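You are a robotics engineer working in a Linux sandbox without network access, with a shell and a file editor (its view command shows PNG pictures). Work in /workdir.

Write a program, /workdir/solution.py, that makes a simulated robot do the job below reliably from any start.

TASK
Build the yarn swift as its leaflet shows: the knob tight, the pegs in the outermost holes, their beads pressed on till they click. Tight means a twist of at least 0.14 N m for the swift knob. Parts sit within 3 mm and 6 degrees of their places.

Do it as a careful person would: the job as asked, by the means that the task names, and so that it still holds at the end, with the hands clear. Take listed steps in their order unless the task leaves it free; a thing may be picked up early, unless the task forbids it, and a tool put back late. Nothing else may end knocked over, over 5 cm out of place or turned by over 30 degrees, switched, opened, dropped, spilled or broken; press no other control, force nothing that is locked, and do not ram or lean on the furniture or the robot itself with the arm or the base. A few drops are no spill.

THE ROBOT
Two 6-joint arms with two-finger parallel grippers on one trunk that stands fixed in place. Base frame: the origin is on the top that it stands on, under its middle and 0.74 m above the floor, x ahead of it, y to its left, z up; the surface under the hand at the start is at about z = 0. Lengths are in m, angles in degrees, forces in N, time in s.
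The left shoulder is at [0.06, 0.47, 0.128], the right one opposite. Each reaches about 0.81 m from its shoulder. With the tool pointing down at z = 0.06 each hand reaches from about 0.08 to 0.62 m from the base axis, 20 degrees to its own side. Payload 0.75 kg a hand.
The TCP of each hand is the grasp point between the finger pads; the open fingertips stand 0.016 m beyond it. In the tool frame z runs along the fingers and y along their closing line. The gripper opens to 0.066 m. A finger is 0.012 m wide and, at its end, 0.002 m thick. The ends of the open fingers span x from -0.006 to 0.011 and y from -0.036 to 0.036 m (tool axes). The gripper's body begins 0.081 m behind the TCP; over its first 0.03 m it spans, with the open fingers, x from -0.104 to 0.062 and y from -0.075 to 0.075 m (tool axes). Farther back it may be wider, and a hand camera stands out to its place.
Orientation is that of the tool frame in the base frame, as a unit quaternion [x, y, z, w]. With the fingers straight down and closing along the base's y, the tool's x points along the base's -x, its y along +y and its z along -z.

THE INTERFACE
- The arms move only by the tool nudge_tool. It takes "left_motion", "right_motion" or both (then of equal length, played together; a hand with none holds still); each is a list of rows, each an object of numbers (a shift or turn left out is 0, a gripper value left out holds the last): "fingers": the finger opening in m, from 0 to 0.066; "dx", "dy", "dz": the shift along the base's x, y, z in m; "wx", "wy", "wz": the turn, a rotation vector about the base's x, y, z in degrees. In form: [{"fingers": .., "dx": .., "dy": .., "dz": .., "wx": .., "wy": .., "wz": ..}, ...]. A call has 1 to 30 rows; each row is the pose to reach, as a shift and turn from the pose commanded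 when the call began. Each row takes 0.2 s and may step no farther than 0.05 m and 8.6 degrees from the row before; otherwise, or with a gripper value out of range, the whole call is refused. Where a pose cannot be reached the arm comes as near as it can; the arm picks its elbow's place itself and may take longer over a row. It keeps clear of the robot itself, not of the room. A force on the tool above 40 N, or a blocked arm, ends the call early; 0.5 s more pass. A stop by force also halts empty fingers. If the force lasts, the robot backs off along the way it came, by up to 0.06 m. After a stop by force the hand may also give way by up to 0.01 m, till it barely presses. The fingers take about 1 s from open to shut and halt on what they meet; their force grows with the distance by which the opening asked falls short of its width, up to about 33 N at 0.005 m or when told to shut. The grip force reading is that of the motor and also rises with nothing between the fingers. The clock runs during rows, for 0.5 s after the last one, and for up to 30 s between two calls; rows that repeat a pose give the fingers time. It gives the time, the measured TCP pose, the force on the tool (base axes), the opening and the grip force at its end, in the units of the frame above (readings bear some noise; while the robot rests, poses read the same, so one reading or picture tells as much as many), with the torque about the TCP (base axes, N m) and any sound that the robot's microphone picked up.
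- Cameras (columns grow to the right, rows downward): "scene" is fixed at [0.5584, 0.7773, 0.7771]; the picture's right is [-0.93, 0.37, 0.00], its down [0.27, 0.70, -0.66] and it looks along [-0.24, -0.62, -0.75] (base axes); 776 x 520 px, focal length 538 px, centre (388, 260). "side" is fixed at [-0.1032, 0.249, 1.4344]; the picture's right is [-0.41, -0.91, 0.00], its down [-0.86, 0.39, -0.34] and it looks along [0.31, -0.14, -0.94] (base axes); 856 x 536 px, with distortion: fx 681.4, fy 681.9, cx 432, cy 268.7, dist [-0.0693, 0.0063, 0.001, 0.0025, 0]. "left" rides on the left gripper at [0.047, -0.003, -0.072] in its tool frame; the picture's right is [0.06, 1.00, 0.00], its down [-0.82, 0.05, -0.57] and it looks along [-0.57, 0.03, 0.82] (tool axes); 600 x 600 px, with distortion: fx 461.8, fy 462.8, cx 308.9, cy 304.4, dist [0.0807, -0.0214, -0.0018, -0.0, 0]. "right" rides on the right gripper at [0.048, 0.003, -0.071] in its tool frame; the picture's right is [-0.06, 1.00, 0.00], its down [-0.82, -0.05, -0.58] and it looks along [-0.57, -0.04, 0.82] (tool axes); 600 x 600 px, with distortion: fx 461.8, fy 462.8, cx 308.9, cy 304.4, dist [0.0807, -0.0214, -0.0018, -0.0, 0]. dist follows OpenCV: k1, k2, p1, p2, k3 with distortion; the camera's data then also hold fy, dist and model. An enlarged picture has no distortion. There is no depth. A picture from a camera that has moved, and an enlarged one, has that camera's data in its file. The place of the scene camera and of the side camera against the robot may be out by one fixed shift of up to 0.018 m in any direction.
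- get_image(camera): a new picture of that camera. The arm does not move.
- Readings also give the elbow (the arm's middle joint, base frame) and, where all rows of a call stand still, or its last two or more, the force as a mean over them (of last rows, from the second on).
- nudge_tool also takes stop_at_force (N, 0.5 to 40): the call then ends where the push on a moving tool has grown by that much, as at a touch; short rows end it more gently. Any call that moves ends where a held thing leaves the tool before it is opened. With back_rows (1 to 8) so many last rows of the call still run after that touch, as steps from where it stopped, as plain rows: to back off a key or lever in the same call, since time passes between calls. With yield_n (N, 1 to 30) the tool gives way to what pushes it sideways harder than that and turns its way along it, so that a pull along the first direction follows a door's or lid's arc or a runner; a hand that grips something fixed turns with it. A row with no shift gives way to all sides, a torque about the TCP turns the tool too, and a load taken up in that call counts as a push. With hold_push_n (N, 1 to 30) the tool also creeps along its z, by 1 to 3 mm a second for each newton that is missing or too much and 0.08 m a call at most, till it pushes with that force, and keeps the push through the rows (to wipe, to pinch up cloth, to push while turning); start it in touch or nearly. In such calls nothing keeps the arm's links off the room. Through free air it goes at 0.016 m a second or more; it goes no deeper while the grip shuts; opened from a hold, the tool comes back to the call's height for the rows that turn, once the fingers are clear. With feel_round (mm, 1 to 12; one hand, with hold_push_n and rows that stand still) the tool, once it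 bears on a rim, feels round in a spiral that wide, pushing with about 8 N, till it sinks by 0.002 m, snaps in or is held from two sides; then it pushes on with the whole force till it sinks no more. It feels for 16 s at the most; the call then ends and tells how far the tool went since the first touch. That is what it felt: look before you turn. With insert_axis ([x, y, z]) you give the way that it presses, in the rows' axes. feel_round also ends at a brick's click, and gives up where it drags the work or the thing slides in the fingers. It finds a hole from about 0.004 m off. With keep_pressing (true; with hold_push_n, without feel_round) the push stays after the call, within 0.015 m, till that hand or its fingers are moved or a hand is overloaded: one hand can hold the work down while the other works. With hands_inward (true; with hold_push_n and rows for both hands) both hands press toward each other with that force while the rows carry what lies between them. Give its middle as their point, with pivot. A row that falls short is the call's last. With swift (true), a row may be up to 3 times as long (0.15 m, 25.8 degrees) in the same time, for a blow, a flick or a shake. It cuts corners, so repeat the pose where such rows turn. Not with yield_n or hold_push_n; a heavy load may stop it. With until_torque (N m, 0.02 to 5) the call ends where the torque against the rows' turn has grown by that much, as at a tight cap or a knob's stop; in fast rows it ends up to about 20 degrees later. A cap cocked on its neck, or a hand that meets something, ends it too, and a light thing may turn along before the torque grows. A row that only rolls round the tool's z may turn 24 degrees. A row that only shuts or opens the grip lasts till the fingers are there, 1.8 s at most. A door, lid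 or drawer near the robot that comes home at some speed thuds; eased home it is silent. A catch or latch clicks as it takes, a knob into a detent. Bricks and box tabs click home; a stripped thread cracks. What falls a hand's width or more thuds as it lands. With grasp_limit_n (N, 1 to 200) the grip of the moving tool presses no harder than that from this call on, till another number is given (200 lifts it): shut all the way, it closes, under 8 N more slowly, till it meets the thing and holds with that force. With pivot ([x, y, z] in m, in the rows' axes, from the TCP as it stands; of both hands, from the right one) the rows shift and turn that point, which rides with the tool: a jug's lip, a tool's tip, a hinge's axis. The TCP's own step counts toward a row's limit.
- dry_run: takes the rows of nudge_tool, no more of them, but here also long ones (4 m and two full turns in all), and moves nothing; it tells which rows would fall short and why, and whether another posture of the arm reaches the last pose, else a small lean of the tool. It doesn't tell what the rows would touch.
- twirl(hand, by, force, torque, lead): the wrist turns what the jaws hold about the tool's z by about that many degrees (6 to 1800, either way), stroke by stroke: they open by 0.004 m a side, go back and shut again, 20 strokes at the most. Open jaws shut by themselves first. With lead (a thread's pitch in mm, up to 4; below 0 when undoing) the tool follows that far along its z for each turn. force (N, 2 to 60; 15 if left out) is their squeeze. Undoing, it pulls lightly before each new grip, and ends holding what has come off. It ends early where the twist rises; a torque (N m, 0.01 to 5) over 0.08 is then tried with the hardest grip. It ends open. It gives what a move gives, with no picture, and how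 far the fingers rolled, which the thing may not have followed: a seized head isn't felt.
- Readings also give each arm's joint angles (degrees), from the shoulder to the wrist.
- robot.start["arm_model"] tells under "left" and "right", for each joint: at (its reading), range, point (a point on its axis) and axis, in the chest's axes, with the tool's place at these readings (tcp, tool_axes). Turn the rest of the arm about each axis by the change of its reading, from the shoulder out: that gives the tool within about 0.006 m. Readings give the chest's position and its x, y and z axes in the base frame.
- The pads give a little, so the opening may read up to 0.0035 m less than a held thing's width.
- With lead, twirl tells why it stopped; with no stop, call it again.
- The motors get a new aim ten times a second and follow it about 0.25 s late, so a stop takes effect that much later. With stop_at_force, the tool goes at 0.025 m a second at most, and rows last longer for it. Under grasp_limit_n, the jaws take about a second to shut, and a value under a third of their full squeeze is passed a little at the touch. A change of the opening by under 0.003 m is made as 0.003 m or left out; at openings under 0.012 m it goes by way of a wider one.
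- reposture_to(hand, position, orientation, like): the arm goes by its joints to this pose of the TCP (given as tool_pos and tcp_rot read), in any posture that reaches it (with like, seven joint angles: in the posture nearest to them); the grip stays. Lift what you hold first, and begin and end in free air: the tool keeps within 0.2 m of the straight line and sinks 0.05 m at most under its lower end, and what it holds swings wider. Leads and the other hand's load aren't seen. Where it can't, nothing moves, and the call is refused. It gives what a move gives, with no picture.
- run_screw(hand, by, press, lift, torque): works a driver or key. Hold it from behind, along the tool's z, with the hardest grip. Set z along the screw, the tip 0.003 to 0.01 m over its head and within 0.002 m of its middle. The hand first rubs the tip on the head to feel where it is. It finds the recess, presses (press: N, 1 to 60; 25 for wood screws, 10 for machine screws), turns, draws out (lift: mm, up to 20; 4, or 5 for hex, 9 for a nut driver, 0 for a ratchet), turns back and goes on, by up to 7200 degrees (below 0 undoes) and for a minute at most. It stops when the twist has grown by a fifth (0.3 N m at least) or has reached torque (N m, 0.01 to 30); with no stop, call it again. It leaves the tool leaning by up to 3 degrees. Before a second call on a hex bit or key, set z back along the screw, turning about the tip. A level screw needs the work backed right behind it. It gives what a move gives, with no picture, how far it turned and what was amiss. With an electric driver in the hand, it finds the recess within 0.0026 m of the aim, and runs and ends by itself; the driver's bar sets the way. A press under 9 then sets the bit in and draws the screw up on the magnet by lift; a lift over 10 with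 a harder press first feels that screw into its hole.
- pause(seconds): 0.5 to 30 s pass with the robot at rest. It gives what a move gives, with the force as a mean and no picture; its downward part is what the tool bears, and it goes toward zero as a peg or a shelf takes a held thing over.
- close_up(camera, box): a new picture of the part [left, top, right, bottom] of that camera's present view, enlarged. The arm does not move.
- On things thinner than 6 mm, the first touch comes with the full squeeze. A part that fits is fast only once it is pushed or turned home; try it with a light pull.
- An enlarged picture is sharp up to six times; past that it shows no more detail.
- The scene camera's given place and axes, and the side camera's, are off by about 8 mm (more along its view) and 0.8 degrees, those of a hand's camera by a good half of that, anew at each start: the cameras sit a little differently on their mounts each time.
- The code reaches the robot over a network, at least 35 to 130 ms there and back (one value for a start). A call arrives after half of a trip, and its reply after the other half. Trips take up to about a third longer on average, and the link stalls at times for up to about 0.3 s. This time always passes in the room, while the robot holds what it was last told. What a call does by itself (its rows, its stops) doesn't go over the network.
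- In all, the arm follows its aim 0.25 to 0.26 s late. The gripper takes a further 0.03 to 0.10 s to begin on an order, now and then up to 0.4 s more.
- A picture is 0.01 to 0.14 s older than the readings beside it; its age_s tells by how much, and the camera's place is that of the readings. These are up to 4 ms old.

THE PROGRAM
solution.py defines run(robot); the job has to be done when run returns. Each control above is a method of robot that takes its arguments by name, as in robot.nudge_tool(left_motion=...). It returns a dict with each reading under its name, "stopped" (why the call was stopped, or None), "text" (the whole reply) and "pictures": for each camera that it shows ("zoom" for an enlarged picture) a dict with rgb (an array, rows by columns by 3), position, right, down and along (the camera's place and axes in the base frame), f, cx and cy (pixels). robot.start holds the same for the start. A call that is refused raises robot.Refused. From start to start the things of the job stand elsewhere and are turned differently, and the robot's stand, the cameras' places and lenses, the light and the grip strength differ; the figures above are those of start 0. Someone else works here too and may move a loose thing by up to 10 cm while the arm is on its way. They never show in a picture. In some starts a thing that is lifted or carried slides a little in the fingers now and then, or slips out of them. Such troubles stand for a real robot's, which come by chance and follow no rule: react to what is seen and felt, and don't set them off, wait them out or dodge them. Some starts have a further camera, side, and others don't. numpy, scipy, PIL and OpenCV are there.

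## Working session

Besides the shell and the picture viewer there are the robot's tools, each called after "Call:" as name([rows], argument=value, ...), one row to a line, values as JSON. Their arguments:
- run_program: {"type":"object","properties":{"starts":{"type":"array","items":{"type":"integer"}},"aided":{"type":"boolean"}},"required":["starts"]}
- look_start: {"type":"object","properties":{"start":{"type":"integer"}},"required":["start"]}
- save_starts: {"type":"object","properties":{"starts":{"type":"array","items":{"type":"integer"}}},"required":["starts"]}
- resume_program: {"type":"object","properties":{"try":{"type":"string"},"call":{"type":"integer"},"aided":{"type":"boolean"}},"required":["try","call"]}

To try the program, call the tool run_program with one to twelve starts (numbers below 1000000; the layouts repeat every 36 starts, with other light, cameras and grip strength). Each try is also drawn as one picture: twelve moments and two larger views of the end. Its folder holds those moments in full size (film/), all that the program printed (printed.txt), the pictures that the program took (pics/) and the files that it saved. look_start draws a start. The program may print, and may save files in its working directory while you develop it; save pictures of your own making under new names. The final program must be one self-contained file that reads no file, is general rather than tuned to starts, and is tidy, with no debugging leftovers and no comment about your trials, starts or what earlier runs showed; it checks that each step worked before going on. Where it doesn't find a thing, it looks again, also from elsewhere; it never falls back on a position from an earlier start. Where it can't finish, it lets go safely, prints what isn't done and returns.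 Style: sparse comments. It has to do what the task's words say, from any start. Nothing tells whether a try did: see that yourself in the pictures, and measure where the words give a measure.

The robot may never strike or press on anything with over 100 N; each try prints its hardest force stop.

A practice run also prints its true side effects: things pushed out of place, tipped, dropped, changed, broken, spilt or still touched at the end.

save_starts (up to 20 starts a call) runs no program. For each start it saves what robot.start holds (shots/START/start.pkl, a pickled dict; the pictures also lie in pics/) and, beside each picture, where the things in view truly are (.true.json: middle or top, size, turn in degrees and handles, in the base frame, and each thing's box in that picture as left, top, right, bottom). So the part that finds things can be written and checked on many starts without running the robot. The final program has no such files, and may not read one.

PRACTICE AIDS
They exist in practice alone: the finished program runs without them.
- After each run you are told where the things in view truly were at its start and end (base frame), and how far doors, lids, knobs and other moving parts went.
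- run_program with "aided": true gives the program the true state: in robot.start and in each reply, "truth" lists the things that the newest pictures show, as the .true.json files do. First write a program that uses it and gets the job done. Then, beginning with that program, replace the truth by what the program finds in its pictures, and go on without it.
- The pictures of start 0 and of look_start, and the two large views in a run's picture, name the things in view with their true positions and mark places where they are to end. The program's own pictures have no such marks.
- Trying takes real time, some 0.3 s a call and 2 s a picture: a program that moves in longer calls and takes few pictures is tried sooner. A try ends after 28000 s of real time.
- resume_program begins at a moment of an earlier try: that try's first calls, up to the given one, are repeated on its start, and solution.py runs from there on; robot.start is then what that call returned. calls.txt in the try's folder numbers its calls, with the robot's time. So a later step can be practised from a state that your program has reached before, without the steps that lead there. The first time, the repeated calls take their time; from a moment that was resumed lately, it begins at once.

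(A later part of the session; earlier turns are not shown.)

```bash
cd /workdir; sed -n 1,520p src/f_job.py
```

```text
SPINDLE_TOP, SPINDLE_STEP, TENON, PIN = .1177, .106, .011, .008
SWEEP, GRIP_ON_ARM, PLAY = .165, .06, 2.7
MEETING = np.array([.27, 0, .3])
# How far above their seats some parts are let go.
LET_GO = {'column': .013, 'orange arm': .0105}


def on_top(peg):
    return Part('bead', peg.world((peg.shape.height - PIN) * UP), peg.R)


class Job(Scene):
    # Bearing from the shoulder, distance, height and pitch of the hand for the views over the table.
    OVERVIEWS = (10, .16, .3, 0), (68, .16, .3, 0), (86, .28, .3, -8), (55, .27, .32, -15), (22, .3, .3, -8)
    FOOT_VIEWS = (-60, -10, .3), (0, -35, .36), (60, -20, .26), (110, 10, .3), (0, 5, .26)

    def __init__(self, robot):
        self.link = Link(robot)
        super().__init__([Arm(self.link, 'right'), Arm(self.link, 'left')])
        self.foot, self.pegs, self.beads = None, {}, {}

    def find(self, kind, parts=None):
        return [part for part in (self.loose if parts is None else parts) if part.kind == kind]

    def cross(self):
        return [part for part in self.swift if part.is_bar or part.kind in ('peg', 'bead')]

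    def look(self, arm, screened=True):
        other = self.other(arm)
        p, R = other.pose()
        screens = [np.array(np.meshgrid(*zip(*box))).reshape(3, -1).T @ R.T + p for box in zip(*hand_boxes(other.gap()))]
        arm.carry()
        return View(arm, self.link.call('get_image', camera=arm.name)['pictures'][arm.name], screens if screened else ())

    def look_at(self, arm, X, *wishes):
        self.travel(arm, self.viewpoint(arm, X, *wishes), OPEN)
        return self.look(arm)

    def overviews(self, arm, turned=0):
        views = []
        for angle, distance, height, pitch in self.OVERVIEWS:
            angle = (angle + turned) * arm.side
            p = arm.shoulder * FLAT + distance * heading(angle) + height * UP
            self.travel(arm, arm.solve(p, tool_axes(angle, pitch)), OPEN)
            views.append(self.look(arm))
        return views

    def survey(self):
        """Calibrates both arms on the foot, then maps the table and finds the parts."""
        views, sightings, waiting = [], [], []
        for turned, arm in product((0, -20, 15), self.arms):
            if turned and not waiting:
                break
            views += self.overviews(arm, turned)
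            sightings += [(view, spot_foot(view)) for view in views[-len(self.OVERVIEWS):]]
            waiting += [] if turned else [arm]
            while waiting and any(foot for _, foot in sightings):
                arm = waiting.pop()
                for wishes in self.FOOT_VIEWS:
                    middle = np.median([foot.p for _, foot in sightings if foot], axis=0) * FLAT
                    views.append(self.look_at(arm, middle, *wishes))
                    sightings.append((views[-1], spot_foot(views[-1])))
        if waiting:
            raise Failed('the foot was not found')
        self.foot = calibrate_roughly(self.arms, [(view, foot) for view, foot in sightings if foot])
        calibrate(self.arms, views, [self.foot], (5, 3, 2))
        self.table = Table(views)
        self.swift, self.loose = [self.foot], detect(views, KIT, self.table, [self.foot])
        calibrate(self.arms, views, self.swift + self.loose, (4, 3, 2, 2))
        self.fixed = np.vstack([self.POLE, self.table.balls(self.swift + self.loose)])
        for arm in self.arms:
            arm.table_colour = np.median([view.table for view in views if view.arm is arm], axis=0)
        for kind, count in KIT.items():
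            for _ in range(count - len(self.find(kind))):
                missing = Part(kind, np.mean([part.p for part in self.find(kind) or self.swift], axis=0))
                self.search(missing)
                self.loose.append(missing)
        for peg in self.find('peg'):
            self.confirm(self.look_at(self.lookouts(peg.p)[0], peg.middle(), 0, -10), peg)

    def confirm(self, view, part):
        """Whether the view shows the part about where it was; updates its place."""
        others, guesses = [other for other in self.loose + self.swift if other is not part], [copy(part)]
        if part.kind == 'peg' and not part.fallen():
            guesses = [part.moved(shift) for shift in grid(.0105, .0035)]
            scores = [fit([view], [guess], [.002, .002, 0, 0, 0, 0], others, reaches=(9, 6, 4, 3, 2)) - .2 for guess in guesses]
        else:
            relocate([view], guesses, .009, others)
            if part.kind == 'peg':
                guesses.append(end_for_end(guesses[0]))
            if part.is_bar:
                guesses += likeliest([view], guesses, grid(.11, .002, part.R.T[:1]), 1, others)
            scores = [merit([view], guess, others) - .03 * k for k, guess in enumerate(guesses)]
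        best, seen = guesses[np.argmax(scores)], max(scores) >= (.5 if part.is_bar and tilt_of(part.R) < 1 else .3)
        trace('confirm', best, score=max(scores), both=np.array(scores[:2]) / 1000)
        if seen:
            part.p, part.R = best.p, best.R
        return seen

    def lookouts(self, X):
        arms = [arm for arm in self.arms if arm is not self.helper and arm.load is None]
        return sorted(arms, key=lambda arm: abs(norm((arm.shoulder - X) * FLAT) - .3))

    def vantages(self, spot):
        """Ever more views: of a spot from three sides, of the whole table, and of each part of it."""
        arms = self.lookouts(spot)
        for aside, pitch in (0, 0), (70, -20), (-70, -20):
            yield [self.look_at(arms[0], spot, aside, pitch, .38)]
        for arm in arms:
            yield self.overviews(arm)
        for x in .3, .1, .5:
            spots = np.array([(x, y, 0) for y in (-.3, -.1, .1, .3)])
            yield [self.look_at(self.lookouts(X)[0], X, aside, -10, .38) for X in spots for aside in (-75, 75)]

    def search(self, part):
        """Finds a part that is not where it was, standing or fallen."""
        known, views = [other for other in self.loose + self.swift * (part is not self.foot) if other is not part], []
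        for more in self.vantages(part.middle() * FLAT + .03 * UP):
            views = (views + more)[-8:]
            if part.lost and len(views) < 3:
                continue
            places = detect(views, {part.kind: 1}, self.table, known, True)
            if part.lost:
                places += places_aloft(views, part.kind, self.table, known, places)
            found = max(places, key=lambda place: place.score, default=None)
            trace('found', found, scores=np.array([place.score for place in places]) / 10)
            if found and found.score > {'foot': .2, 'bead': .54}.get(part.kind, .4):
                if found.kind == 'peg' and found.fallen():
                    found = max(found, end_for_end(found), key=lambda guess: merit(views, guess, known))
                part.unsure |= part.kind in ('bead', 'knob') and (part.lost or part.fallen() or found.fallen())
                part.p, part.R, part.shape, part.hold, part.lost = found.p, found.R, found.shape, found.hold, False
                return
        raise Failed(f'the {part.kind} was not found')

    def examine(self, part):
        """Looks all round a bead or the knob for its bore, to learn which way up it lies."""
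        arm, views = self.lookouts(part.p)[0], []
        for asides in (-110, 0, 110), (150, 55, -55, -150):
            views += [self.look_at(arm, part.middle(), aside, -20, .18) for aside in asides]
            bore = find_bore(views, part, [other for other in self.loose + self.swift if other is not part])
            if bore is not None:
                break
        part.unsure = bore is None
        part.face(UP if part.unsure else -bore)

    def show(self, arm):
        """Shows the held bead to the other hand's camera, to learn how it has rolled."""
        bead, other = arm.load, self.other(arm)
        R, S = tool_axes(90 * arm.side, -70), tool_axes(90 * other.side, -70)
        self.travel(arm, arm.solve(MEETING - R @ arm.middle(), R))
        self.travel(other, other.solve(MEETING - S @ (other.mount[0] + .2 * SIGHT), S), OPEN)
        self.check_load(self.look(arm))
        view = self.look(other, False)
        bore = find_bore([view], likeliest([view], [bead], grid(.024, .002, view.R.T[:2]), 1)[0], [])
        bead.unsure = bore is None
        if bore is not None:
            arm.take(bead.face(-bore))
        trace('load', bead, arm=arm, unsure=bead.unsure, lean=180 - tilt_of(arm.load_axes))
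        self.park(other)
        self.park(arm)

    def hand_over(self, giver):
        """Passes a bar that lay the wrong way up to the other hand, which takes it from its top side."""
        bar, taker, hold = giver.load, self.other(giver), HOLDS[giver.load.kind]
        ways = [tool_axes(90 * taker.side, -90) @ rot_z(roll) @ tool_axes(0) @ giver.load_axes.T for roll in (90, -90)]
        R = max(ways, key=lambda R: giver.slack(giver.solve(MEETING - R @ giver.offset, R)) - 50 * R[2, 2])
        self.travel(giver, giver.solve(MEETING - R @ giver.offset, R))
        self.check_load(self.look(giver))
        pads, seen = np.array([.002, 0, hold.bite]), copy(bar)
        S = min(tool_axes(0), tool_axes(180), key=lambda S: abs(taker.solve(MEETING, bar.R @ S)[5]))

        def pose(back):
            return seen.world((hold.height + back) * UP) - seen.R @ S @ pads, seen.R @ S

        self.travel(taker, taker.solve(*pose(.1)), .056)
        for back in .07, .04:
            taker.move(*pose(back))
            view = self.look(taker, False)
            seen, = likeliest([view], [seen], grid(back / 4, .003, seen.R.T), 1)
            met = fit([view], [seen], [.004, .004, .004, 2, 2, 2], (), seen.middle(), reaches=(14, 9, 6, 4, 3, 2))
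            trace('confirm', seen, met=met, d=seen.p - bar.p, turned=tilt_between(seen.R, bar.R))
        if met > .4:
            taker.move(*pose(0))
            taker.reach(pads, seen.world(hold.height * UP), seen.R @ S, .002)
            trace('over', seen, arm=taker, miss=taker.point(pads) - seen.world(hold.height * UP))
        if met <= .4 or abs(taker.grip(0) - hold.width) > .005:
            taker.grip(.056)
            taker.back_off(.08)
            raise Failed(f'the {bar.kind} was not handed over')
        bar.p, bar.R, bar.hold, giver.load = seen.p, seen.R, hold, None
        taker.take(bar)
        giver.grip(.056)
        giver.back_off(.07)
        self.park(giver)
        self.check_load(self.look(taker))
        return taker

    def pick(self, part, make_plan):
        """Takes a part as planned; one that has fallen over or lies awkwardly is first set down anew."""
        for _ in range(7):
            plan = self.grab(part, make_plan)
            arm, upright = plan.arm, plan.arm.load_axes[2, 2] < -.5
            if plan.direct or part.kind == 'peg' and upright and arm in self.builders(part, self.foot.p):
                return arm
            arm.rise(.03)
            if part.is_bar and not upright:
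                return self.hand_over(arm)
            self.put_down(arm)
        raise Failed(f'the {part.kind} does not stand up')

    def plan_grab(self, part, make_plan):
        """The plan asked for, else any grip; where there is none, with less room and with the cross turned."""
        for cramped in range(4):
            part.cramped = cramped
            if cramped == 2:
                self.uncover(part)
            plan = not part.fallen() and make_plan() or not self.on_spindle(part) and self.plan_turn(part, self.lookouts(part.p))
            if plan and (plan.cost < 25 or cramped == 3):
                return plan
        part.lost = part is not self.foot
        raise Failed(f'the {part.kind} is out of reach')

    def grab(self, part, make_plan):
        """Grips a part, and plans anew whenever it turns out to lie elsewhere; returns the plan."""
        for tries in range(5):
            if part.unsure:
                self.examine(part)
            plan = self.plan_grab(part, make_plan)
            arm, planned = plan.arm, copy(part)
            self.travel(arm, arm.solve(plan.p + hover(plan.R) * UP, plan.R), opening_for(part))
            if not self.confirm(self.look(arm), part):
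                part.lost = tries > 1 and part is not self.foot
                self.search(part)
            elif norm(part.p - planned.p) < .005:
                break
        else:
            raise Failed(f'the {part.kind} keeps moving')
        R = part.R @ planned.R.T @ plan.R
        pads = plan.offset + plan.R.T @ planned.R[:, 2] * part.hold.height
        X = part.world(UP * part.hold.height)
        arm.move(X + .004 * UP - R @ pads, R)
        arm.settle(pads, X, .001)
        trace('over', part, arm=arm, miss=arm.point(pads) - X, plan=plan)
        if norm(arm.point(pads) - X) > .006:
            raise Failed(f'the hand does not get down to the {part.kind}')
        if not -.006 < arm.grip(0) - part.hold.width < .002:
            raise Failed(f'the {part.kind} was not gripped')
        arm.take(part)
        part.cramped = part.balks = 0
        if part is not self.foot:
            self.check_load(self.look(arm), True)
        return plan

    def measure_load(self, view, fresh=False):
        """Measures how the load lies in the fingers now; tells whether it was seen."""
        arm, part = view.arm, view.arm.load
        if not arm.holds():
            raise Failed(f'the {part.kind} has slipped out')
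        was, met = arm.middle(), fit_load(view, part)
        trace('load', part, arm=arm, met=met, moved=(part.middle() - arm.point(was)) @ arm.pose()[1])
        if met < .7 * part.shape.plain:
            arm.carry()
            return False
        arm.take(part)
        # A bead that has slid may have rolled too.
        part.unsure |= part.kind == 'bead' and not fresh and (abs(arm.middle() - was) > [.003, .003, .0013]).any()
        return True

    def check_load(self, view, fresh=False):
        if not self.measure_load(view, fresh):
            raise Failed(f'the {view.arm.load.kind} is not seen in the fingers')

    def release(self, arm, rise):
        part = arm.load
        arm.grip(min((part.bead or part).hold.width + .014, OPEN))
        arm.load = None
        arm.rise(rise)

    def upright(self, arm, axis=UP):
        """Tool axes, near the present ones, that set the load along an axis."""
        R = arm.pose()[1]
        return align(R @ arm.load_axes[:, 2], axis) @ R

    def put_down(self, arm, *spots):
        """Sets the load on the table, as upright as the hand can turn it."""
        part, leaning = arm.load, tilt_of(tool_axes(0) @ arm.load_axes)
        tilts = {'bead': [0, *range(30, 181, 15)], 'peg': [90, 0]}.get(part.kind, [0, 90, 180])
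        choices = ((self.resting(arm, spot, tilt), spot, tilt) for tilt in tilts if abs(tilt - leaning) < 56
                   for spot in chain(spots, self.spots_for(part, self.foot.p, [arm])))
        placing, spot, tilt = next((choice for choice in choices if choice[0].cost < 8), (NOWHERE, None, None))
        if placing is NOWHERE:
            raise Failed(f'no room to put the {part.kind} down')
        self.travel(arm, arm.solve(placing.p + .03 * UP, placing.R))
        self.measure_load(self.look(arm))
        goal = copy(part).lay(spot, bearing(part.R[:, 2]), tilt)
        R = self.upright(arm, goal.R[:, 2])
        X = spot + UP * max(goal.middle()[2], tips_below(arm.middle(), R) + .001)
        arm.move(X + .003 * UP - R @ arm.middle(), R)
        arm.settle(arm.middle(), X - .001 * UP, .003)
        arm.carry()
        trace('put', part, arm=arm, tilt=tilt, cost=placing.cost, miss=part.middle() - X, pitch=180 - tilt_of(R))
        part.lay(part.middle(), bearing(part.R[:, 2]), tilt)
        part.unsure |= part.kind == 'bead' and leaning > 25
        self.release(arm, hover(R))
        if not self.confirm(self.look(arm), part):
            self.search(part)

    def choose_site(self):
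        """Where the foot should stand: in reach of both hands, with room for the cross to turn."""
        start, sites = self.foot.p, self.foot.p + grid(.26, .01)
        small = [part for part in self.loose if not part.is_bar and part.kind != 'peg']
        first_peg = min(self.find('peg'), key=lambda peg: norm(peg.p - start))
        balls = self.obstacles(without=[first_peg, *small, *self.swift])
        balls = balls[norm(balls[:, :2] - start[:2]) < .5]
        low, high = balls[balls[:, 2] < .03], balls[abs(balls[:, 2] - .1) < .025 + balls[:, 3]]

        def way(X):
            return segment_distance(X * FLAT, start, sites[:, None])

        sliding = (way(low[:, :3]) - low[:, 3]).min(1) - .065
        turning = (cdist(sites[:, :2], high[:, :2]) - high[:, 3]).min(1) - SWEEP
        reach = {arm: norm((sites - arm.shoulder) * FLAT) for arm in self.arms}
        bars = np.mean([part.p for part in self.loose if part.is_bar], axis=0)
        helper = min(self.arms, key=lambda arm: norm(arm.shoulder - bars))
        cost = (2 * norm(sites - start) + .3 * (norm(sites - start) > 0)
                + 1000 * np.maximum(min(sliding[len(sites) // 2], .012) - sliding, 0)
                + 300 * np.maximum(.014 - turning, 0) + 15 * np.maximum(.04 - turning, 0)
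                + 200 * np.maximum(reach[helper] - .535, 0) + 200 * np.maximum(reach[self.other(helper)] - .61, 0)
                + 10 * np.maximum(np.maximum(*reach.values()) - .52, 0) + .5 * (np.maximum(*reach.values()) > .54)
                + .3 * (way(np.array([part.p for part in small])) < .095).sum(1)
                + .45 * (norm(sites - first_peg.p * FLAT) < SWEEP + .02))
        return sites[cost.argmin()]

    def builders(self, part, site):
        """The arms that may mount a part; pegs and beads need the other one to steady the cross."""
        near = [arm for arm in self.arms if norm((arm.shoulder - site) * FLAT) < .552]
        return near if part.kind == 'knob' else self.arms if part.kind in SEATS else [self.other(arm) for arm in near]

    def plan_mount(self, part, site, balls):
        if part.kind not in SEATS:
            # With the hand pitched far the other way, its camera would see a peg end on.
            pitches = (*range(0, -51, -10), 10) if part.kind == 'peg' else PITCHES
            return self.plan(part, balls, None, self.builders(part, site), pitches=pitches)
        return self.plan(part, balls, site + SPINDLE_TOP * UP, self.builders(part, site),
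                         (0, .022, SEATS[part.kind] - SPINDLE_TOP), [0] if part.kind == 'knob' else PITCHES)

    def handy(self, part, site, stand_in=None):
        """Whether a part is out of the foot's way and can be taken when its turn comes."""
        if norm(site - self.foot.p) > .005 and segment_distance(part.p, self.foot.p, site) < .075 + part.shape.radius:
            return False
        levels = {'column': [], 'ring': [], 'bead': np.arange(.09, .19, .016)}.get(part.kind, [.09])
        if len(levels) and norm(part.p - site) < SWEEP:
            return False
        if part.fallen():
            return False
        gone = [other for other in self.loose if list(KIT).index(other.kind) < list(KIT).index(part.kind)]
        balls = np.vstack([self.obstacles(without=[part, stand_in, *gone, *self.swift]), Part('foot', site).balls(),
                           *[ball_ring(site + z * UP, SWEEP - .005, .012) for z in levels]])
        plan = self.plan_mount(part, site, balls)
        return plan is not None and plan.cost < (4 if stand_in else 9)

    def free_spots(self, part, site):
        """Bare places on the table, off the foot's way, with the roomy ones near the part first."""
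        cells = self.table.cells[::4, ::4].reshape(-1, 3)
        cells = cells[self.table.at(self.table.room, cells) > .07]
        balls = self.obstacles(without=[part])
        balls = balls[balls[:, 2] < .1]
        room = (cdist(cells[:, :2], balls[:, :2]) - balls[:, 3]).min(1)
        reach = np.min([abs(norm((cells - arm.shoulder) * FLAT) - .35) for arm in self.builders(part, site)], axis=0)
        roomy = SWEEP if part.is_bar else .07 + .06 * part.fallen()
        cost = norm(cells - part.p) + 3 * np.maximum(reach - .12, 0) + 6 * np.maximum(roomy - room, 0)
        free = (room > .04) & (segment_distance(cells, self.foot.p, site) > .11)
        return cells[free][np.argsort(cost[free])]

    def spots_for(self, part, site, arms):
        """Handy spots to which one of these arms can bring a part, then those where the other hand can take over."""
        def within(arms, spot):
            return any(norm((spot - arm.shoulder) * FLAT) < (.55 if part.kind == 'knob' else .66) for arm in arms)

        def can_bring(spot):
            return arms[0].load is part or part.fallen() or self.plan(part, balls, spot, arms)

        balls, taker = self.obstacles(without=[part]), [self.other(arms[0])]
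        spots = [spot for spot in self.free_spots(part, site) if within(arms, spot)]
        outer = [spot for spot in spots if norm(spot - site) > SWEEP + .06 and within(self.builders(part, site), spot)]
        for spot in outer[:40]:
            if self.handy(Part(part.kind, spot, rot_z(bearing(part.R[:, 0]))), site, part) and can_bring(spot):
                yield spot
        for spot in [spot for spot in spots if len(arms) == 1 and within(taker, spot)][:40]:
            if can_bring(spot) and self.plan(Part(part.kind, spot), balls, None, taker):
                yield spot

    def clear_away(self, part, site):
        """Moves a part to a handy spot; tells whether there was a way to."""
        def plan(target, arms):
            return self.plan(part, self.obstacles(without=[part]), target, arms)

        reaching = [arm for arm in self.arms if part.fallen() or plan(None, [arm])]
        spot = next(self.spots_for(part, site, reaching), None) if reaching else None
        trace('away', part, spot=spot)
        if spot is not None:
            arm = self.pick(part, lambda: plan(spot, self.arms))
            arm.rise(.02)
            self.put_down(arm, spot)
        return spot is not None

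    def slide_foot(self, site):
        foot, was = self.foot, self.foot.p.copy()
        arm = self.pick(foot, lambda: self.plan(foot, self.obstacles(without=[foot]), site, rises=(0, .04, .09)))
        if norm(foot.p - was) < .01:
            arm.reach(arm.offset, site, arm.pose()[1], .004, FLAT)
            arm.relax()
            arm.carry()
            foot.p, foot.R = foot.p * FLAT, np.eye(3)
        self.release(arm, .095)
        if not self.confirm(self.look_at(arm, foot.p), foot):
            self.search(foot)

    def make_room(self):
        """Clears the place where the swift is to stand, and slides the foot there."""
        site = self.choose_site()
        movable = [part for part in self.loose if not part.is_bar and part.kind != 'peg']
        for _ in range(14):
            trace('site', self.foot, site=site)
            awkward = next((part for part in movable if not self.handy(part, site)), None)
            if awkward:
                if not self.clear_away(awkward, site):
                    movable.remove(awkward)
            elif norm(site - self.foot.p) > .005:
                self.slide_foot(site)
                site = self.choose_site()
                site = site if norm(site - self.foot.p) > .015 else self.foot.p
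            else:
                return

    def hub(self):
        return self.foot.p + (SEATS['teal arm'] + Bar.height / 2) * UP

    def cross_yaw(self):
        return bearing(self.find('teal arm', self.swift)[0].R[:, 0])

    def spin(self, parts, angle):
        for part in parts:
            part.shift(self.hub(), np.r_[0, 0, 0, 0, 0, angle])

    def track(self, view, shift=0, swing=0):
        """Updates where the swift stands and how its cross is turned and tipped; tells how well it fits."""
        cross, others = self.cross(), self.loose + self.swift
        post = [part for part in self.swift if part not in cross]
        if shift:
            relocate([view], post, shift, others)
        met = fit([view], post, [.0015, .0015, 0, 0, 0, 0], others)
        if cross:
            bars, was = [part for part in cross if part.is_bar], copy(cross[0])
            back = self.hub() - was.world(Bar.height / 2 * UP)
            for bar in bars:
                bar.p = bar.p + back
            angles, scores = np.arange(-swing, swing + .1, 1.5), []
            for angle in angles:
                self.spin(bars, angle)
                scores.append(sum(view.match(bar, np.zeros((1, 3)))[0] for bar in bars) - abs(angle) / 1000)
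                self.spin(bars, -angle)
            self.spin(bars, angles[np.argmax(scores)])
            met = fit([view], bars, [.0005, .0005, .0004, 1.5, 1.5, 2], others, self.hub(), reaches=(12, 8, 5, 3, 2))
            drift = (bars[0].world(Bar.height / 2 * UP) - self.hub()) * FLAT
            for part in post * int(met > .6 and norm(drift) > .003):
                part.p = part.p + drift
            excess = unit(np.cross(bars[0].R[:, 2], UP)) * max(tilt_of(bars[0].R) - PLAY - .5, 0)
            for bar in bars:
                bar.shift(self.hub(), np.r_[0, 0, 0, excess])
            for part in cross[len(bars):]:
                part.p, part.R = bars[0].world(was.local(part.p)), bars[0].R @ was.R.T @ part.R
        trace('track', self.foot, met=met, cross=cross, drift=drift if cross else 0)
        return met

    def sight(self, arm, needed=.5):
        """Measures the load and the swift in one picture."""
        view = self.look(arm)
        self.check_load(view)
        if self.track(view) < .7 and self.track(view, 0, 3) < needed and self.track(view, .012, 12) < needed:
            raise Failed('the swift is not where it was')
        return view

    def aim(self, arm, place, depth):
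        """Brings the load just over the mouth that lies depth above its place; returns that mouth and the tool axes."""
        X, R = place.world(depth * UP), self.upright(arm, place.R[:, 2])
        if place.kind == 'orange arm':
            R = rot_z(wrap(bearing(place.R[:, 0]) - bearing(R @ arm.load_axes[:, 0]), 180)) @ R
        arm.move(X + .006 * UP - R @ arm.offset, R, .007)
        arm.settle(arm.offset, X + .004 * UP, .0006, .002)
        trace('aim', arm.load, arm=arm, miss=arm.point(arm.offset) - X, X=X)
        return X, R

    def insert(self, arm, seat, depth, short, tries):
        """Feels the load into a mouth that lies depth above its seat, then slides it to that short of the seat."""
        load = arm.load
        for _ in range(4):
            self.sight(arm)
            if load.kind != 'peg' and (arm.slid() > .012 or tilt_of(load.R) > 14):
                break
            X, R = self.aim(arm, seat(), depth)
            entered = arm.rub(arm.offset, X, tries)
            trace('in' if entered else 'out', load, arm=arm, miss=arm.point(arm.offset) - X, x=R[:2, 0] / 100)
            if entered:
                self.lower(arm, seat().world(short * UP), R, tries)
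                self.sight(arm, .25)
                miss = seat().local(load.p) - short * UP
                trace('down', load, miss=miss)
                if max(norm(miss[:2]), miss[2]) < .0035:
                    return seat()
            arm.move(X + .026 * UP - R @ arm.offset, R, .007)
        raise Failed(f'the {load.kind} would not go on')

    def perch(self, arm, end):
        """Lets a bead down over its pin, without the rubbing that would roll it in the fingers."""
        bead = arm.load
        # The picture is least sure along the tool's x.
        for aside in 0, .001, -.001, 0, .0005, -.0005:
            tip = self.spot_tip(end, self.sight(arm))
```

```bash
cd /workdir; sed -n 520,1101p src/f_job.py
```

```text
            tip = self.spot_tip(end, self.sight(arm))
            if bead.unsure:
                break
            X, R = self.aim(arm, tip.moved(aside * arm.pose()[1][:, 0]), PIN)
            entered = arm.peck(arm.offset, X)
            trace('in' if entered else 'out', bead, arm=arm, miss=arm.point(arm.offset) - X, x=R[:2, 0] / 100)
            if entered:
                self.lower(arm, tip.world(.002 * UP), R, 0)
                self.check_load(self.look(arm))
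                trace('down', bead, miss=tip.local(bead.p))
                if tip.local(bead.p)[2] < .005 and not bead.unsure:
                    return tip
            arm.move(X + stand_off(bead, R) - R @ arm.offset, R, .007)
        else:
            bead.balks += 1
        bead.unsure = True
        raise Failed('the bead would not go on')

    def lower(self, arm, X, R, tries):
        """Slides the engaged load down to X, working it free where it catches."""
        caught = 0
        while arm.point(arm.offset)[2] > X[2] + .0025 and caught < tries // 2:
            P = arm.point(arm.offset)
            z = max(X[2] - .003, P[2] - (.035 if P[2] < SPINDLE_STEP - .004 else .016))
            arm.move(X * FLAT + z * UP - R @ arm.offset, R, .008)
            P = arm.point(arm.offset)
            trace('lower', arm.load, arm=arm, miss=P - X)
            if P[2] < max(z + .005, X[2] + .0025):
                continue
            caught += 1
            arm.relax()
            if arm.load.kind == 'orange arm' and caught % 2 == 0:
                arm.press(.006)
                for angle in 3, -6, 9, -6:
                    arm.roll(angle, 2)
            else:
                arm.rub(arm.offset, X * FLAT + P[2] * UP, 4)

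    def shows(self, view, part):
        """Whether the view shows a part of the swift in its place; a bead may lean aside with its peg."""
        guess, others = copy(part), [other for other in self.loose + self.swift if other is not part]
        lean, is_bead = 1.5 * (part.kind == 'peg'), part.kind == 'bead'
        if is_bead:
            relocate([view], [guess], .008, others, .001)
        met = fit([view], [guess], [.001, .001, .001, lean, lean, part.is_bar], others, reaches=(10, 7, 4, 2.5, 2))
        trace('seated', guess, met=met, d=guess.p - part.p)
        # A peg has the colour of the arm behind it.
        coloured = part.kind == 'peg' or view.match(guess, np.zeros((1, 3)), others)[0] > .4
        if not coloured or met < part.shape.plain or abs(guess.p - part.p)[2] > (.007 if is_bead else .0035):
            return False
        if is_bead:
            part.p = guess.p + (guess.p - view.p) * (part.p - guess.p)[2] / (guess.p - view.p)[2]
        return True

    def leave(self, arm, place, rise):
        """Lets go of the load, and counts it as mounted if it is then seen in its place."""
        part = arm.load
        arm.relax()
        self.release(arm, rise)
        self.mount(part, place)
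        view = self.look(arm)
        self.track(view, .006, 6)
        if not self.shows(view, part):
            self.unmount(part)
            raise Failed(f'the {part.kind} is not in its place')

    def mount(self, part, place):
        part.p, part.R = place.p, place.R
        self.loose.remove(part)
        self.swift.append(part)
        if part.bead:
            part.bead.p, part.bead.R = on_top(part).p, part.R
            self.swift.append(part.bead)

    def record(self, end, part):
        """Notes at which end of the cross a peg or a bead is."""
        (self.pegs if part.kind == 'peg' else self.beads)[end] = part
        if part.bead:
            self.beads[end] = part.bead

    def on_spindle(self, part):
        return part.kind not in ('peg', 'bead') and norm((part.p - self.foot.p) * FLAT) < .008 and part.p[2] < SPINDLE_TOP

    def tap(self, bar):
        """Presses down the high side of a bar that has caught aslant on the spindle."""
        arm, tips = self.lookouts(bar.p)[0], np.array([.002, 0, .016])
        X = bar.world(np.r_[np.sign(bar.R[2, 0]) * .035, np.clip(bar.R[2, 1] / 5, -.009, .009), Bar.height])
        R = self.approach(arm, X, tips, .02, [bar, *self.swift], .008)
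        arm.move(X * FLAT + (SEATS[bar.kind] + Bar.height - .006) * UP - R @ tips, R, .004)
        arm.rise(.05)

    def adopt(self, part):
        """Counts a part as mounted if it has turned up in its place."""
        if part.kind in SEATS:
            seat = Part(part.kind, self.foot.p + SEATS[part.kind] * UP, rot_z(bearing(part.R[:, 0])))
            if part.kind == 'knob':
                seat.p[2] = np.clip(part.p[2], seat.p[2], SPINDLE_TOP - .002)
            if norm(part.p - seat.p) < .004 and tilt_of(part.R) < (4 if part.is_bar else 8):
                self.mount(part, seat)
            elif part.is_bar and self.on_spindle(part) and part.p[2] < seat.p[2] + .012:
                part.lost = True
                self.tap(part)
                raise Failed(f'the {part.kind} is caught on the spindle')
            return
        group, place = (self.pegs, self.hole) if part.kind == 'peg' else (self.beads, self.tip)
        for end in set(range(4) if part.kind == 'peg' else self.pegs) - set(group):
            if norm(part.p - place(end).p) < .008 and not part.fallen():
                part.unsure = False
                self.mount(part, part)
                self.record(end, part)

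    def unmount(self, part):
        self.swift = [other for other in self.swift if other not in (part, part.bead)]
        self.loose.append(part)
        self.pegs, self.beads = ({end: other for end, other in group.items() if other in self.swift} for group in (self.pegs, self.beads))
        part.lost = True

    def tall(self):
        """Balls around whatever stands as high as the cross."""
        balls = self.obstacles(without=self.swift)
        return balls[abs(balls[:, 2] - .09) < .01 + balls[:, 3]]

    def room(self, balls, yaw, bars=2):
        """How far the balls are, from above, from a cross so turned."""
        halves = [SWEEP * heading(yaw + 90 * k) for k in range(bars)]
        return max(min((segment_distance((balls[:, :3] - self.foot.p) * FLAT, -half, half) - balls[:, 3]).min()
                       for half in halves) - Bar.width / 2, .001)

    def bar_yaws(self, bar):
        """Directions in which to lay a bar on the spindle."""
        if bar.kind == 'orange arm':
            return self.cross_yaw() + np.array([90, 270])
        tall, second = self.tall(), self.find('orange arm')[0].balls()
        return min(range(0, 180, 5), key=lambda yaw: 1 / self.room(tall, yaw) + 1 / self.room(second, yaw, 1)) + np.array([0, 180])

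    def stack(self, kind):
        """Puts a part over the spindle."""
        if not self.find(kind):
            return
        if kind == 'column':
            self.make_room()
        part = self.find(kind)[0]
        arm = self.pick(part, lambda: self.plan_mount(part, self.foot.p, self.obstacles(without=[part])))
        arm.rise(.02)
        R = self.upright(arm)
        turns = self.bar_yaws(part) - bearing(R @ arm.load_axes[:, 0]) if part.is_bar else ANY_TURN
        yaw = 0

        def seat():
            return Part(kind, self.foot.p + SEATS[kind] * UP, rot_z(self.cross_yaw() + 90 if kind == 'orange arm' else yaw))

        placing = self.placing(arm, self.foot.p + SPINDLE_TOP * UP, arm.offset, R, opening_for(part), self.obstacles(arm, self.swift),
                               turns, (0, .022, SEATS[kind] - SPINDLE_TOP), -160 * (kind == 'knob'))
        if placing is NOWHERE:
            raise Failed(f'no room to mount the {kind}')
        self.travel(arm, arm.solve(placing.p + .022 * UP, placing.R))
        yaw = bearing(placing.R @ arm.load_axes[:, 0])
        depth = SPINDLE_TOP - SEATS[kind] - Bar.height / 2 * (kind == 'orange arm')
        place = self.start_thread(arm, seat, depth) if kind == 'knob' else self.insert(arm, seat, depth, LET_GO.get(kind, 0), 8)
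        self.leave(arm, place, max(.135 - arm.pose()[0][2], 0) + .025)

    def start_thread(self, arm, seat, depth):
        """Feels the knob onto the spindle and gives it its first turn, until it has sunk onto the thread."""
        knob = arm.load
        for _ in range(3):
            self.sight(arm)
            if arm.slid() > .012 or tilt_of(knob.R) > 14:
                break
            X, _ = self.aim(arm, seat(), depth)
            arm.rub(arm.offset, X, 8, .0012)
            trace('in', knob, arm=arm, miss=arm.point(arm.offset) - X)
            arm.press(.004)
            roll = arm.command[5]
            if arm.roll(162 - roll, 14, until_torque=.12):
                # Cocked on the thread: undo the turn.
                arm.roll(roll - arm.command[5], 14)
            arm.relax()
            self.sight(arm, .25)
            if knob.p[2] < SPINDLE_TOP - .0012:
                return seat().moved(.006 * UP)
            arm.roll(roll - arm.command[5], 14)
            arm.rise(.018, .007)
        knob.unsure = True
        raise Failed('the knob has not taken the thread')

    def screw(self):
        """Turns the knob home, stroke by stroke."""
        self.stack('knob')
        knob = self.find('knob', self.swift)[0]
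        arm = min(self.arms, key=lambda arm: norm(arm.pose()[0] - knob.p) if norm(arm.pose()[0] - knob.p) < .1
                  else norm(arm.shoulder - knob.p))
        offset, idle = UP * (knob.hold.height + knob.hold.bite), []
        q = arm.solve(knob.p + offset + .02 * UP, tool_axes(bearing(knob.p - arm.shoulder)))
        self.travel(arm, np.r_[q[:5], -160], .05)
        for _ in range(12):
            view = self.look(arm)
            if self.track(view, .009, 6) < .5:
                raise Failed('the swift is not where it was')
            fit([view], [knob], [0, 0, .001, 0, 0, 0])
            trace('knob', knob, arm=arm)
            if not self.shows(view, knob):
                self.unmount(knob)
                raise Failed('the knob has come off')
            R = align(arm.pose()[1][:, 2], -UP) @ arm.pose()[1]
            arm.move(knob.p + offset, R)
            arm.settle(offset, knob.p, .0006, .002)
            if abs(arm.grip(0) - knob.hold.width) > .005:
                raise Failed('the knob was not gripped')
            if knob.unsure and not idle:
                arm.press(.004)
            stopped = arm.roll(162 - arm.command[5], 14, until_torque=.12)
            trace('stroke', knob, arm=arm, stopped=stopped)
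            if stopped:
                break
            idle.append(arm.read('wrist_torque')[2])
            knob.p = knob.p - .001 * UP
            arm.grip(.05)
            arm.roll(-160 - arm.command[5])
        else:
            raise Failed('the knob does not get tight')
        twist = 0
        for _ in range(6):
            if twist < .2:
                arm.roll(2, 1)
                twist = arm.read('wrist_torque')[2] - np.median(idle or [.15])
                trace('tight', knob, arm=arm)
        arm.relax()
        arm.grip(.05)
        arm.rise(.04)
        knob.p = self.foot.p + SEATS['knob'] * UP
        view = self.look(arm)
        self.track(view, .012, 12)
        if twist < .2 or not self.shows(view, knob):
            raise Failed('the knob is not tight')

    def straddle(self, angle):
        """The pose of a hand over the arm of the cross that points that way."""
        return self.hub() + GRIP_ON_ARM * heading(angle) + .012 * UP, tool_axes(angle + 180)

    def swing(self, arm, end, toward):
        """Straddles that end of the cross and turns it to a bearing."""
        for _ in range(3):
            p, R = self.straddle(self.cross_yaw() + 90 * end)
            self.travel(arm, arm.solve(p + .04 * UP, R), .044)
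            view = self.look(arm)
            if self.track(view, 0, 15) > .4:
                break
            self.track(view, .009, 45)
        else:
            raise Failed('the cross is not where it was')
        start = self.cross_yaw() + 90 * end
        angle = wrap(toward - start)
        arm.move(*self.straddle(start))
        arm.follow([[arm.joints(), *[arm.solve(*self.straddle(a)) for a in start + np.linspace(0, angle, 20)]]], .008)
        self.spin(self.cross(), angle)

    def uncover(self, part):
        """Turns the cross, as far as it turns freely, until a part beneath it lies midway between two arms."""
        if len(self.cross()) < 2 or norm(part.p - self.foot.p) > SWEEP + .1 or part.p[2] > .05:
            return
        arm, yaw, tall = self.lookouts(self.foot.p)[0], self.cross_yaw(), self.tall()
        least = min(self.room(tall, yaw), .008)
        angles = [a for end in (90, -90) for a in takewhile(lambda a: self.room(tall, yaw + a) >= least, range(0, end, end // 18))]
        angle = max(angles, key=lambda a: self.room(part.balls(), yaw + a) - abs(a) / 1e4)
        if angle:
            end = round((bearing(arm.shoulder - self.foot.p) - yaw - angle / 2) / 90)
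            self.swing(arm, end, yaw + 90 * end + angle)
            arm.rise(.04)
            self.track(self.look(arm), 0, 12)

    def steady(self, helper, ends):
        """Turns one of these ends of the cross to the other hand and holds it there; returns that end."""
        def remaining(end):
            return ((wanted - self.cross_yaw() - 90 * end) * helper.side + 35) % 360 - 35

        wanted = bearing(self.other(helper).shoulder - helper.shoulder)
        self.track(self.look_at(helper, self.hub(), 0, -10, .26), .009, 45)
        while True:
            end = min(ends, key=remaining)
            later = max(int((remaining(end) - 10) // 90), 0)
            self.swing(helper, end + 2 + later * helper.side, wanted + 180)
            if not later:
                break
            helper.rise(.04)
        self.helper = helper
        if abs(helper.grip(0) - Bar.width) > .004:
            raise Failed('the cross was not gripped')
        # Lifting this arm takes up the play, so that the far end does not give way.
        tipped = self.find('teal arm', self.swift)[0].R[:, 2] @ heading(wanted)
        height = helper.pose()[0][2] + (GRIP_ON_ARM + .028) * (np.radians(PLAY) - tipped)
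        for lift in np.arange(.003, .0091, .0015):
            if helper.pose()[0][2] < height - .0005:
                helper.press(-lift, 2)
        helper.relax()
        trace('lifted', arm=helper, short=height * UP - helper.pose()[0] * UP, tipped=np.degrees(tipped))
        self.track(self.look(helper), 0, 6)
        return end

    def let_go_of_cross(self):
        helper = self.helper
        try:
            self.park(self.other(helper))
        finally:
            self.helper = None
            helper.relax()
            helper.grip(.044)
            helper.rise(.045)

    def hole(self, end):
        bar = self.find('orange arm' if end % 2 else 'teal arm', self.swift)[0]
        outward = np.sign(bar.R[:, 0] @ heading(self.cross_yaw() + 90 * end))
        return Part('peg', bar.world(np.array([outward * Bar.HOLES[-1], 0, .0048])), bar.R)

    def tip(self, end):
        return on_top(self.pegs[end])

    def spot_tip(self, end, view):
        """The place of a bead on that peg, which leans as the view shows."""
        def met(guess):
            whole = fit([view], [guess], [.0004, .0004, .0006, .7, .7, 0], others, reaches=(6, 4, 2.5, 2))
            X, _, offsets, weights = view.measure(guess, others, 2)
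            pin = ((abs(offsets) < 1) * weights)[guess.local(X)[:, 2] > peg.shape.height - PIN - .0005]
            return whole + pin.sum() / max(len(pin), 15) - tilt_of(peg.R.T @ guess.R) / 100

        peg = self.pegs[end]
        others = [part for part in self.loose + self.swift if part is not peg]
        return on_top(max((copy(peg).shift(peg.world(TENON * UP), np.r_[0, 0, 0, angles]) for angles in grid(3, 1.5)), key=met))

    def bring_over(self, arm, place, depth):
        rim = [part for part in self.swift if part.is_bar or norm((part.p - place.p) * FLAT) < .02]
        placing = self.placing(arm, place.world(depth * UP), arm.offset, self.upright(arm, place.R[:, 2]), opening_for(place),
                               self.obstacles(arm, rim), rises=(0, .028, -depth))
        if placing is NOWHERE:
            raise Failed(f'no room to mount the {place.kind}')
        self.travel(arm, arm.solve(placing.p + stand_off(place, placing.R), placing.R))

    def approach(self, arm, X, offset, height, parts, gap):
        """Brings a point of the empty hand that high over X, on these parts; returns the tool axes."""
        placing = self.placing(arm, X, offset, tool_axes(0), gap, self.obstacles(arm, parts))
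        if placing is NOWHERE:
            raise Failed(f'no room over the {parts[0].kind}')
        self.travel(arm, arm.solve(placing.p + height * UP, placing.R), gap)
        return placing.R

    def take_next(self, kind):
        """Takes a part of a kind: one that blocks the cross, else the nearest that is easy to take."""
        def plan(part):
            return self.plan_mount(part, self.foot.p, self.obstacles(without=[part]))

        def blocks(part):
            return any(z + r > .07 and norm([x, y, 0] - self.foot.p) - r < SWEEP + .008 for x, y, z, r in part.balls())

        parts = sorted(self.find(kind), key=lambda part: (not blocks(part), part.tries, norm(part.p - self.foot.p)))
        part = next((part for part in parts if blocks(part) or (way := plan(part)) and way.cost < 15), parts[0])
        part.tries += 1
        arm = self.pick(part, lambda: plan(part))
        arm.rise(.025, .008)
        return arm

    def well_held(self, arm):
        """Whether the bead's bore points along the fingers, and their tips would pass the peg's shoulder."""
        tips = (np.array([[.002, side * arm.gap() / 2, .016] for side in (1, -1)]) - arm.offset) @ arm.load_axes
        clear = ((tips[:, 2] > -.002) | (norm(tips[:, :2]) > .0095)).all()
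        return clear and arm.load_axes[2, 2] < -.7 and arm.slid() < .012 and not arm.load.unsure and arm.load.balks < 2

    def fetch(self, kind):
        """Has a hand wait out of the way with a peg or a bead, held so that it can be mounted."""
        for _ in range(4):
            arm = next((arm for arm in self.arms if arm.load), None) or self.take_next(kind)
            self.park(arm)
            self.check_load(self.look(arm))
            if arm.load.unsure:
                self.show(arm)
            if arm in self.builders(arm.load, self.foot.p) and (kind == 'peg' or self.well_held(arm)):
                return arm, arm.load
            self.put_down(arm)
        raise Failed(f'no {kind} can be held the right way up')

    def set_pegs(self):
        while len(self.pegs) < 4:
            arm, peg = self.fetch('peg')
            end = self.steady(self.other(arm), set(range(4)) - set(self.pegs))
            self.bring_over(arm, self.hole(end), TENON)
            self.leave(arm, self.insert(arm, partial(self.hole, end), TENON, 0, 3), .06)
            self.record(end, peg)
            self.let_go_of_cross()

    def set_beads(self):
        self.set_pegs()
        while not all(peg.bead for peg in self.pegs.values()):
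            waiting = {end for end in self.beads if not self.pegs[end].bead}
            if waiting:
                arm = self.builders(self.beads[min(waiting)], self.foot.p)[0]
                end = self.steady(self.other(arm), waiting)
            else:
                arm, bead = self.fetch('bead')
                end = self.steady(self.other(arm), set(self.pegs) - set(self.beads))
                self.bring_over(arm, self.tip(end), PIN)
                self.link.sounds = ''
                self.leave(arm, self.perch(arm, end), .03)
                self.record(end, bead)
            self.click(arm, end)
            self.let_go_of_cross()

    def click(self, arm, end):
        """Presses a bead home with the fingertips, while the other hand weighs on the cross."""
        bead, tips = self.beads[end], np.array([.002, 0, .016 + Bead.height])
        R = align(arm.pose()[1][:, 2], -UP) @ arm.pose()[1]
        if norm(arm.pose()[0] - bead.p) > .08:
            R = self.approach(arm, bead.p, tips, .012, [bead], .04)
            self.track(self.look(arm), .006, 6)
        arm.move(bead.p + .006 * UP - R @ tips, R, fingers=.008)
        arm.settle(tips, bead.p + .005 * UP, .001, .002)
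        self.helper.press(.004)
        for depth in np.arange(.009, .034, .004):
            miss = arm.point(tips) - bead.p
            if 'snap' in self.link.sounds or miss[2] < -.016 or norm(miss[:2]) > .008 or arm.read('wrist_force')[2] > 31:
                break
            arm.press(depth)
            trace('press', bead, arm=arm, miss=arm.point(tips) - bead.p, heard=self.link.sounds.strip(), Fh=self.helper.read('wrist_force'))
        arm.move(bead.p + .012 * UP - R @ tips, R, .007)
        self.helper.relax()
        arm.grip(.04)
        view = self.look(arm)
        self.track(view, .006, 6)
        bead.p = self.tip(end).p
        if not self.shows(view, bead):
            self.unmount(bead)
            raise Failed('the bead has come off')
        if 'snap' not in self.link.sounds:
            raise Failed('the bead did not click')
        self.pegs[end].bead = bead

    def lean(self, view, end):
        """How far that peg, with its bead, leans in its hole; None if the view does not show it there."""
        def leaning(angles):
            return [copy(place).shift(mouth, np.r_[0, 0, 0, angles]) for place in places]

        self.track(view, .006, 6)
        parts = [group[end] for group in (self.pegs, self.beads) if end in group]
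        hole, others = self.hole(end), [part for part in self.loose + self.swift if part not in parts]
        mouth, places = hole.world(TENON * UP), [hole, on_top(hole)][:len(parts)]
        guesses = max(map(leaning, grid(24, 3)), key=lambda guesses: sum(view.match(g, np.zeros((1, 3)), others) for g in guesses))
        met = fit([view], guesses, [.001, .001, .001, 2, 2, 0], others, mouth, reaches=(10, 7, 4, 2.5, 2))
        trace('peg', guesses[0], met=met, lean=tilt_of(hole.R.T @ guesses[0].R), off=guesses[0].world(TENON * UP) - mouth, col=view.match(guesses[-1], np.zeros((1, 3)), others)[0])
        if met < .45 or any(view.match(bead, np.zeros((1, 3)), others)[0] < .3 for bead in guesses[1:]):
            return None
        for part, guess in zip(parts, guesses):
            part.p, part.R = guess.p, guess.R
        return tilt_of(hole.R.T @ guesses[0].R)

    def straighten(self, end):
        """Takes a leaning peg by its top and rocks it upright."""
        for arm in self.arms:
            if arm.load:
                self.put_down(arm)
        peg, pads, top = self.pegs[end], np.array([.002, 0, .007]), UP * (.093 if end in self.beads else .072)
        arm = self.builders(peg, self.foot.p)[0]
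        self.steady(self.other(arm), {end})
        R = self.approach(arm, peg.world(top), pads, .045, [peg, self.beads.get(end)], .05)
        if self.lean(self.look(arm), end) is not None:
            arm.move(peg.world(top) - R @ pads, R)
            arm.grip(0)
            arm.reach(pads, self.hole(end).world(top), R, .001)
            arm.press(.005)
            arm.relax()
            arm.grip(.05)
            arm.rise(.045)
        self.let_go_of_cross()

    def inspect(self):
        """Checks that every peg stands upright in its hole, with its bead."""
        for end, peg in self.pegs.items():
            for aside in 0, 50, -50, 0:
                lean = self.lean(self.look_at(self.lookouts(peg.p)[0], peg.p, aside, -10, .3), end)
                if lean is not None and lean < 4.5:
                    break
                if lean is not None:
                    self.straighten(end)
            else:
                if lean is None:
                    self.unmount(self.beads[end] if end in self.beads and not peg.bead else peg)
                raise Failed('a peg does not stand upright')

    def finish(self):
        """Puts back whatever has come off, until the pegs pass the check."""
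        self.set_beads()
        self.inspect()

    def lift_hands(self):
        for arm in sorted(self.arms, key=lambda arm: arm is self.helper):
            p = arm.pose()[0]
            arm.carry()
            arm.relax()
            if arm is self.helper:
                self.let_go_of_cross()
                continue
            if arm.holds() and arm.load in self.find('knob') and self.on_spindle(arm.load):
                self.mount(arm.load, Part('knob', self.foot.p + arm.load.p * UP))
            if arm.load in self.swift or not arm.holds():
                if arm.load in self.loose:
                    arm.load.lost = True
                arm.load = None
                arm.grip(min(arm.gap() + .014, OPEN))
            over_spindle = norm((p - self.foot.p) * FLAT) < .04
            arm.rise(max(.17 * over_spindle - p[2], .04 * (p[2] < .22)))

    def recover(self, failures):
        """Brings the hands clear, finds the swift and what was lost, and sets down what has to be taken anew."""
        self.lift_hands()
        self.find_swift()
        for arm in self.arms:
            keep = arm.load and (arm.load.kind == 'peg' and failures < 3 or arm.load.kind == 'bead' and arm.load.unsure)
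            if arm.load and not (self.measure_load(self.look(arm)) and keep):
                self.put_down(arm)
        for part in [part for part in self.loose if part.lost]:
            self.search(part)
            if part.p[2] > .015:
                self.adopt(part)

    def find_swift(self):
        arm = min(self.arms, key=lambda arm: (arm.load is not None, norm(arm.shoulder - self.foot.p)))
        if self.other(arm).load:
            self.park(self.other(arm))
        if self.track(self.look_at(arm, self.hub(), 0, -10, .3), .02, 90) < .5:
            was = self.foot.p
            self.search(self.foot)
            for part in self.swift[1:]:
                part.p = part.p + self.foot.p - was
            self.track(self.look_at(arm, self.hub(), 0, -10, .3), .009, 90)

    def attempt(self, step):
        """Does a step; gives up after several failures with no part mounted in between."""
        failures, best = 0, 0
        while True:
            try:
                if failures and self.swift:
                    self.recover(failures)
                if failures > 1 and step == self.set_beads:
                    self.inspect()
                return step()
            except SETBACKS:
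                trace('FAILED ' + str(sys.exc_info()[1])[:150], tb=traceback.format_exc()[-60:] * (sys.exc_info()[0] is not Failed))
                failures = 1 if len(self.swift) > best else failures + 1
                best = max(best, len(self.swift))
                if failures > 6:
                    raise

    def stand_down(self):
        """Lets go of everything safely and parks the arms."""
        with suppress(*SETBACKS):
            if self.swift:
                self.lift_hands()
        for arm in self.arms:
            with suppress(*SETBACKS):
                if arm.load:
                    self.put_down(arm)
            with suppress(*SETBACKS):
                self.park(arm)

    def steps(self):
        return [('find the parts', self.survey), *[(f'mount the {kind}', partial(self.stack, kind)) for kind in SEATS],
                ('tighten the knob', self.screw), ('set the pegs', self.set_pegs), ('press on the beads', self.set_beads),
                ('check the pegs', self.finish)]

    def work(self, steps):
        for k, (_, step) in enumerate(steps):
            try:
                self.attempt(step)
            except SETBACKS as failure:
                print(f'Stopped, as {failure}. Not done: {", ".join(name for name, _ in steps[k:])}.')
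                self.stand_down()
                return
        for arm in self.arms:
            with suppress(Failed):
                self.park(arm)
        print('The swift is built.')


def run(robot):
    job = Job(robot)
    job.work(job.steps())
```

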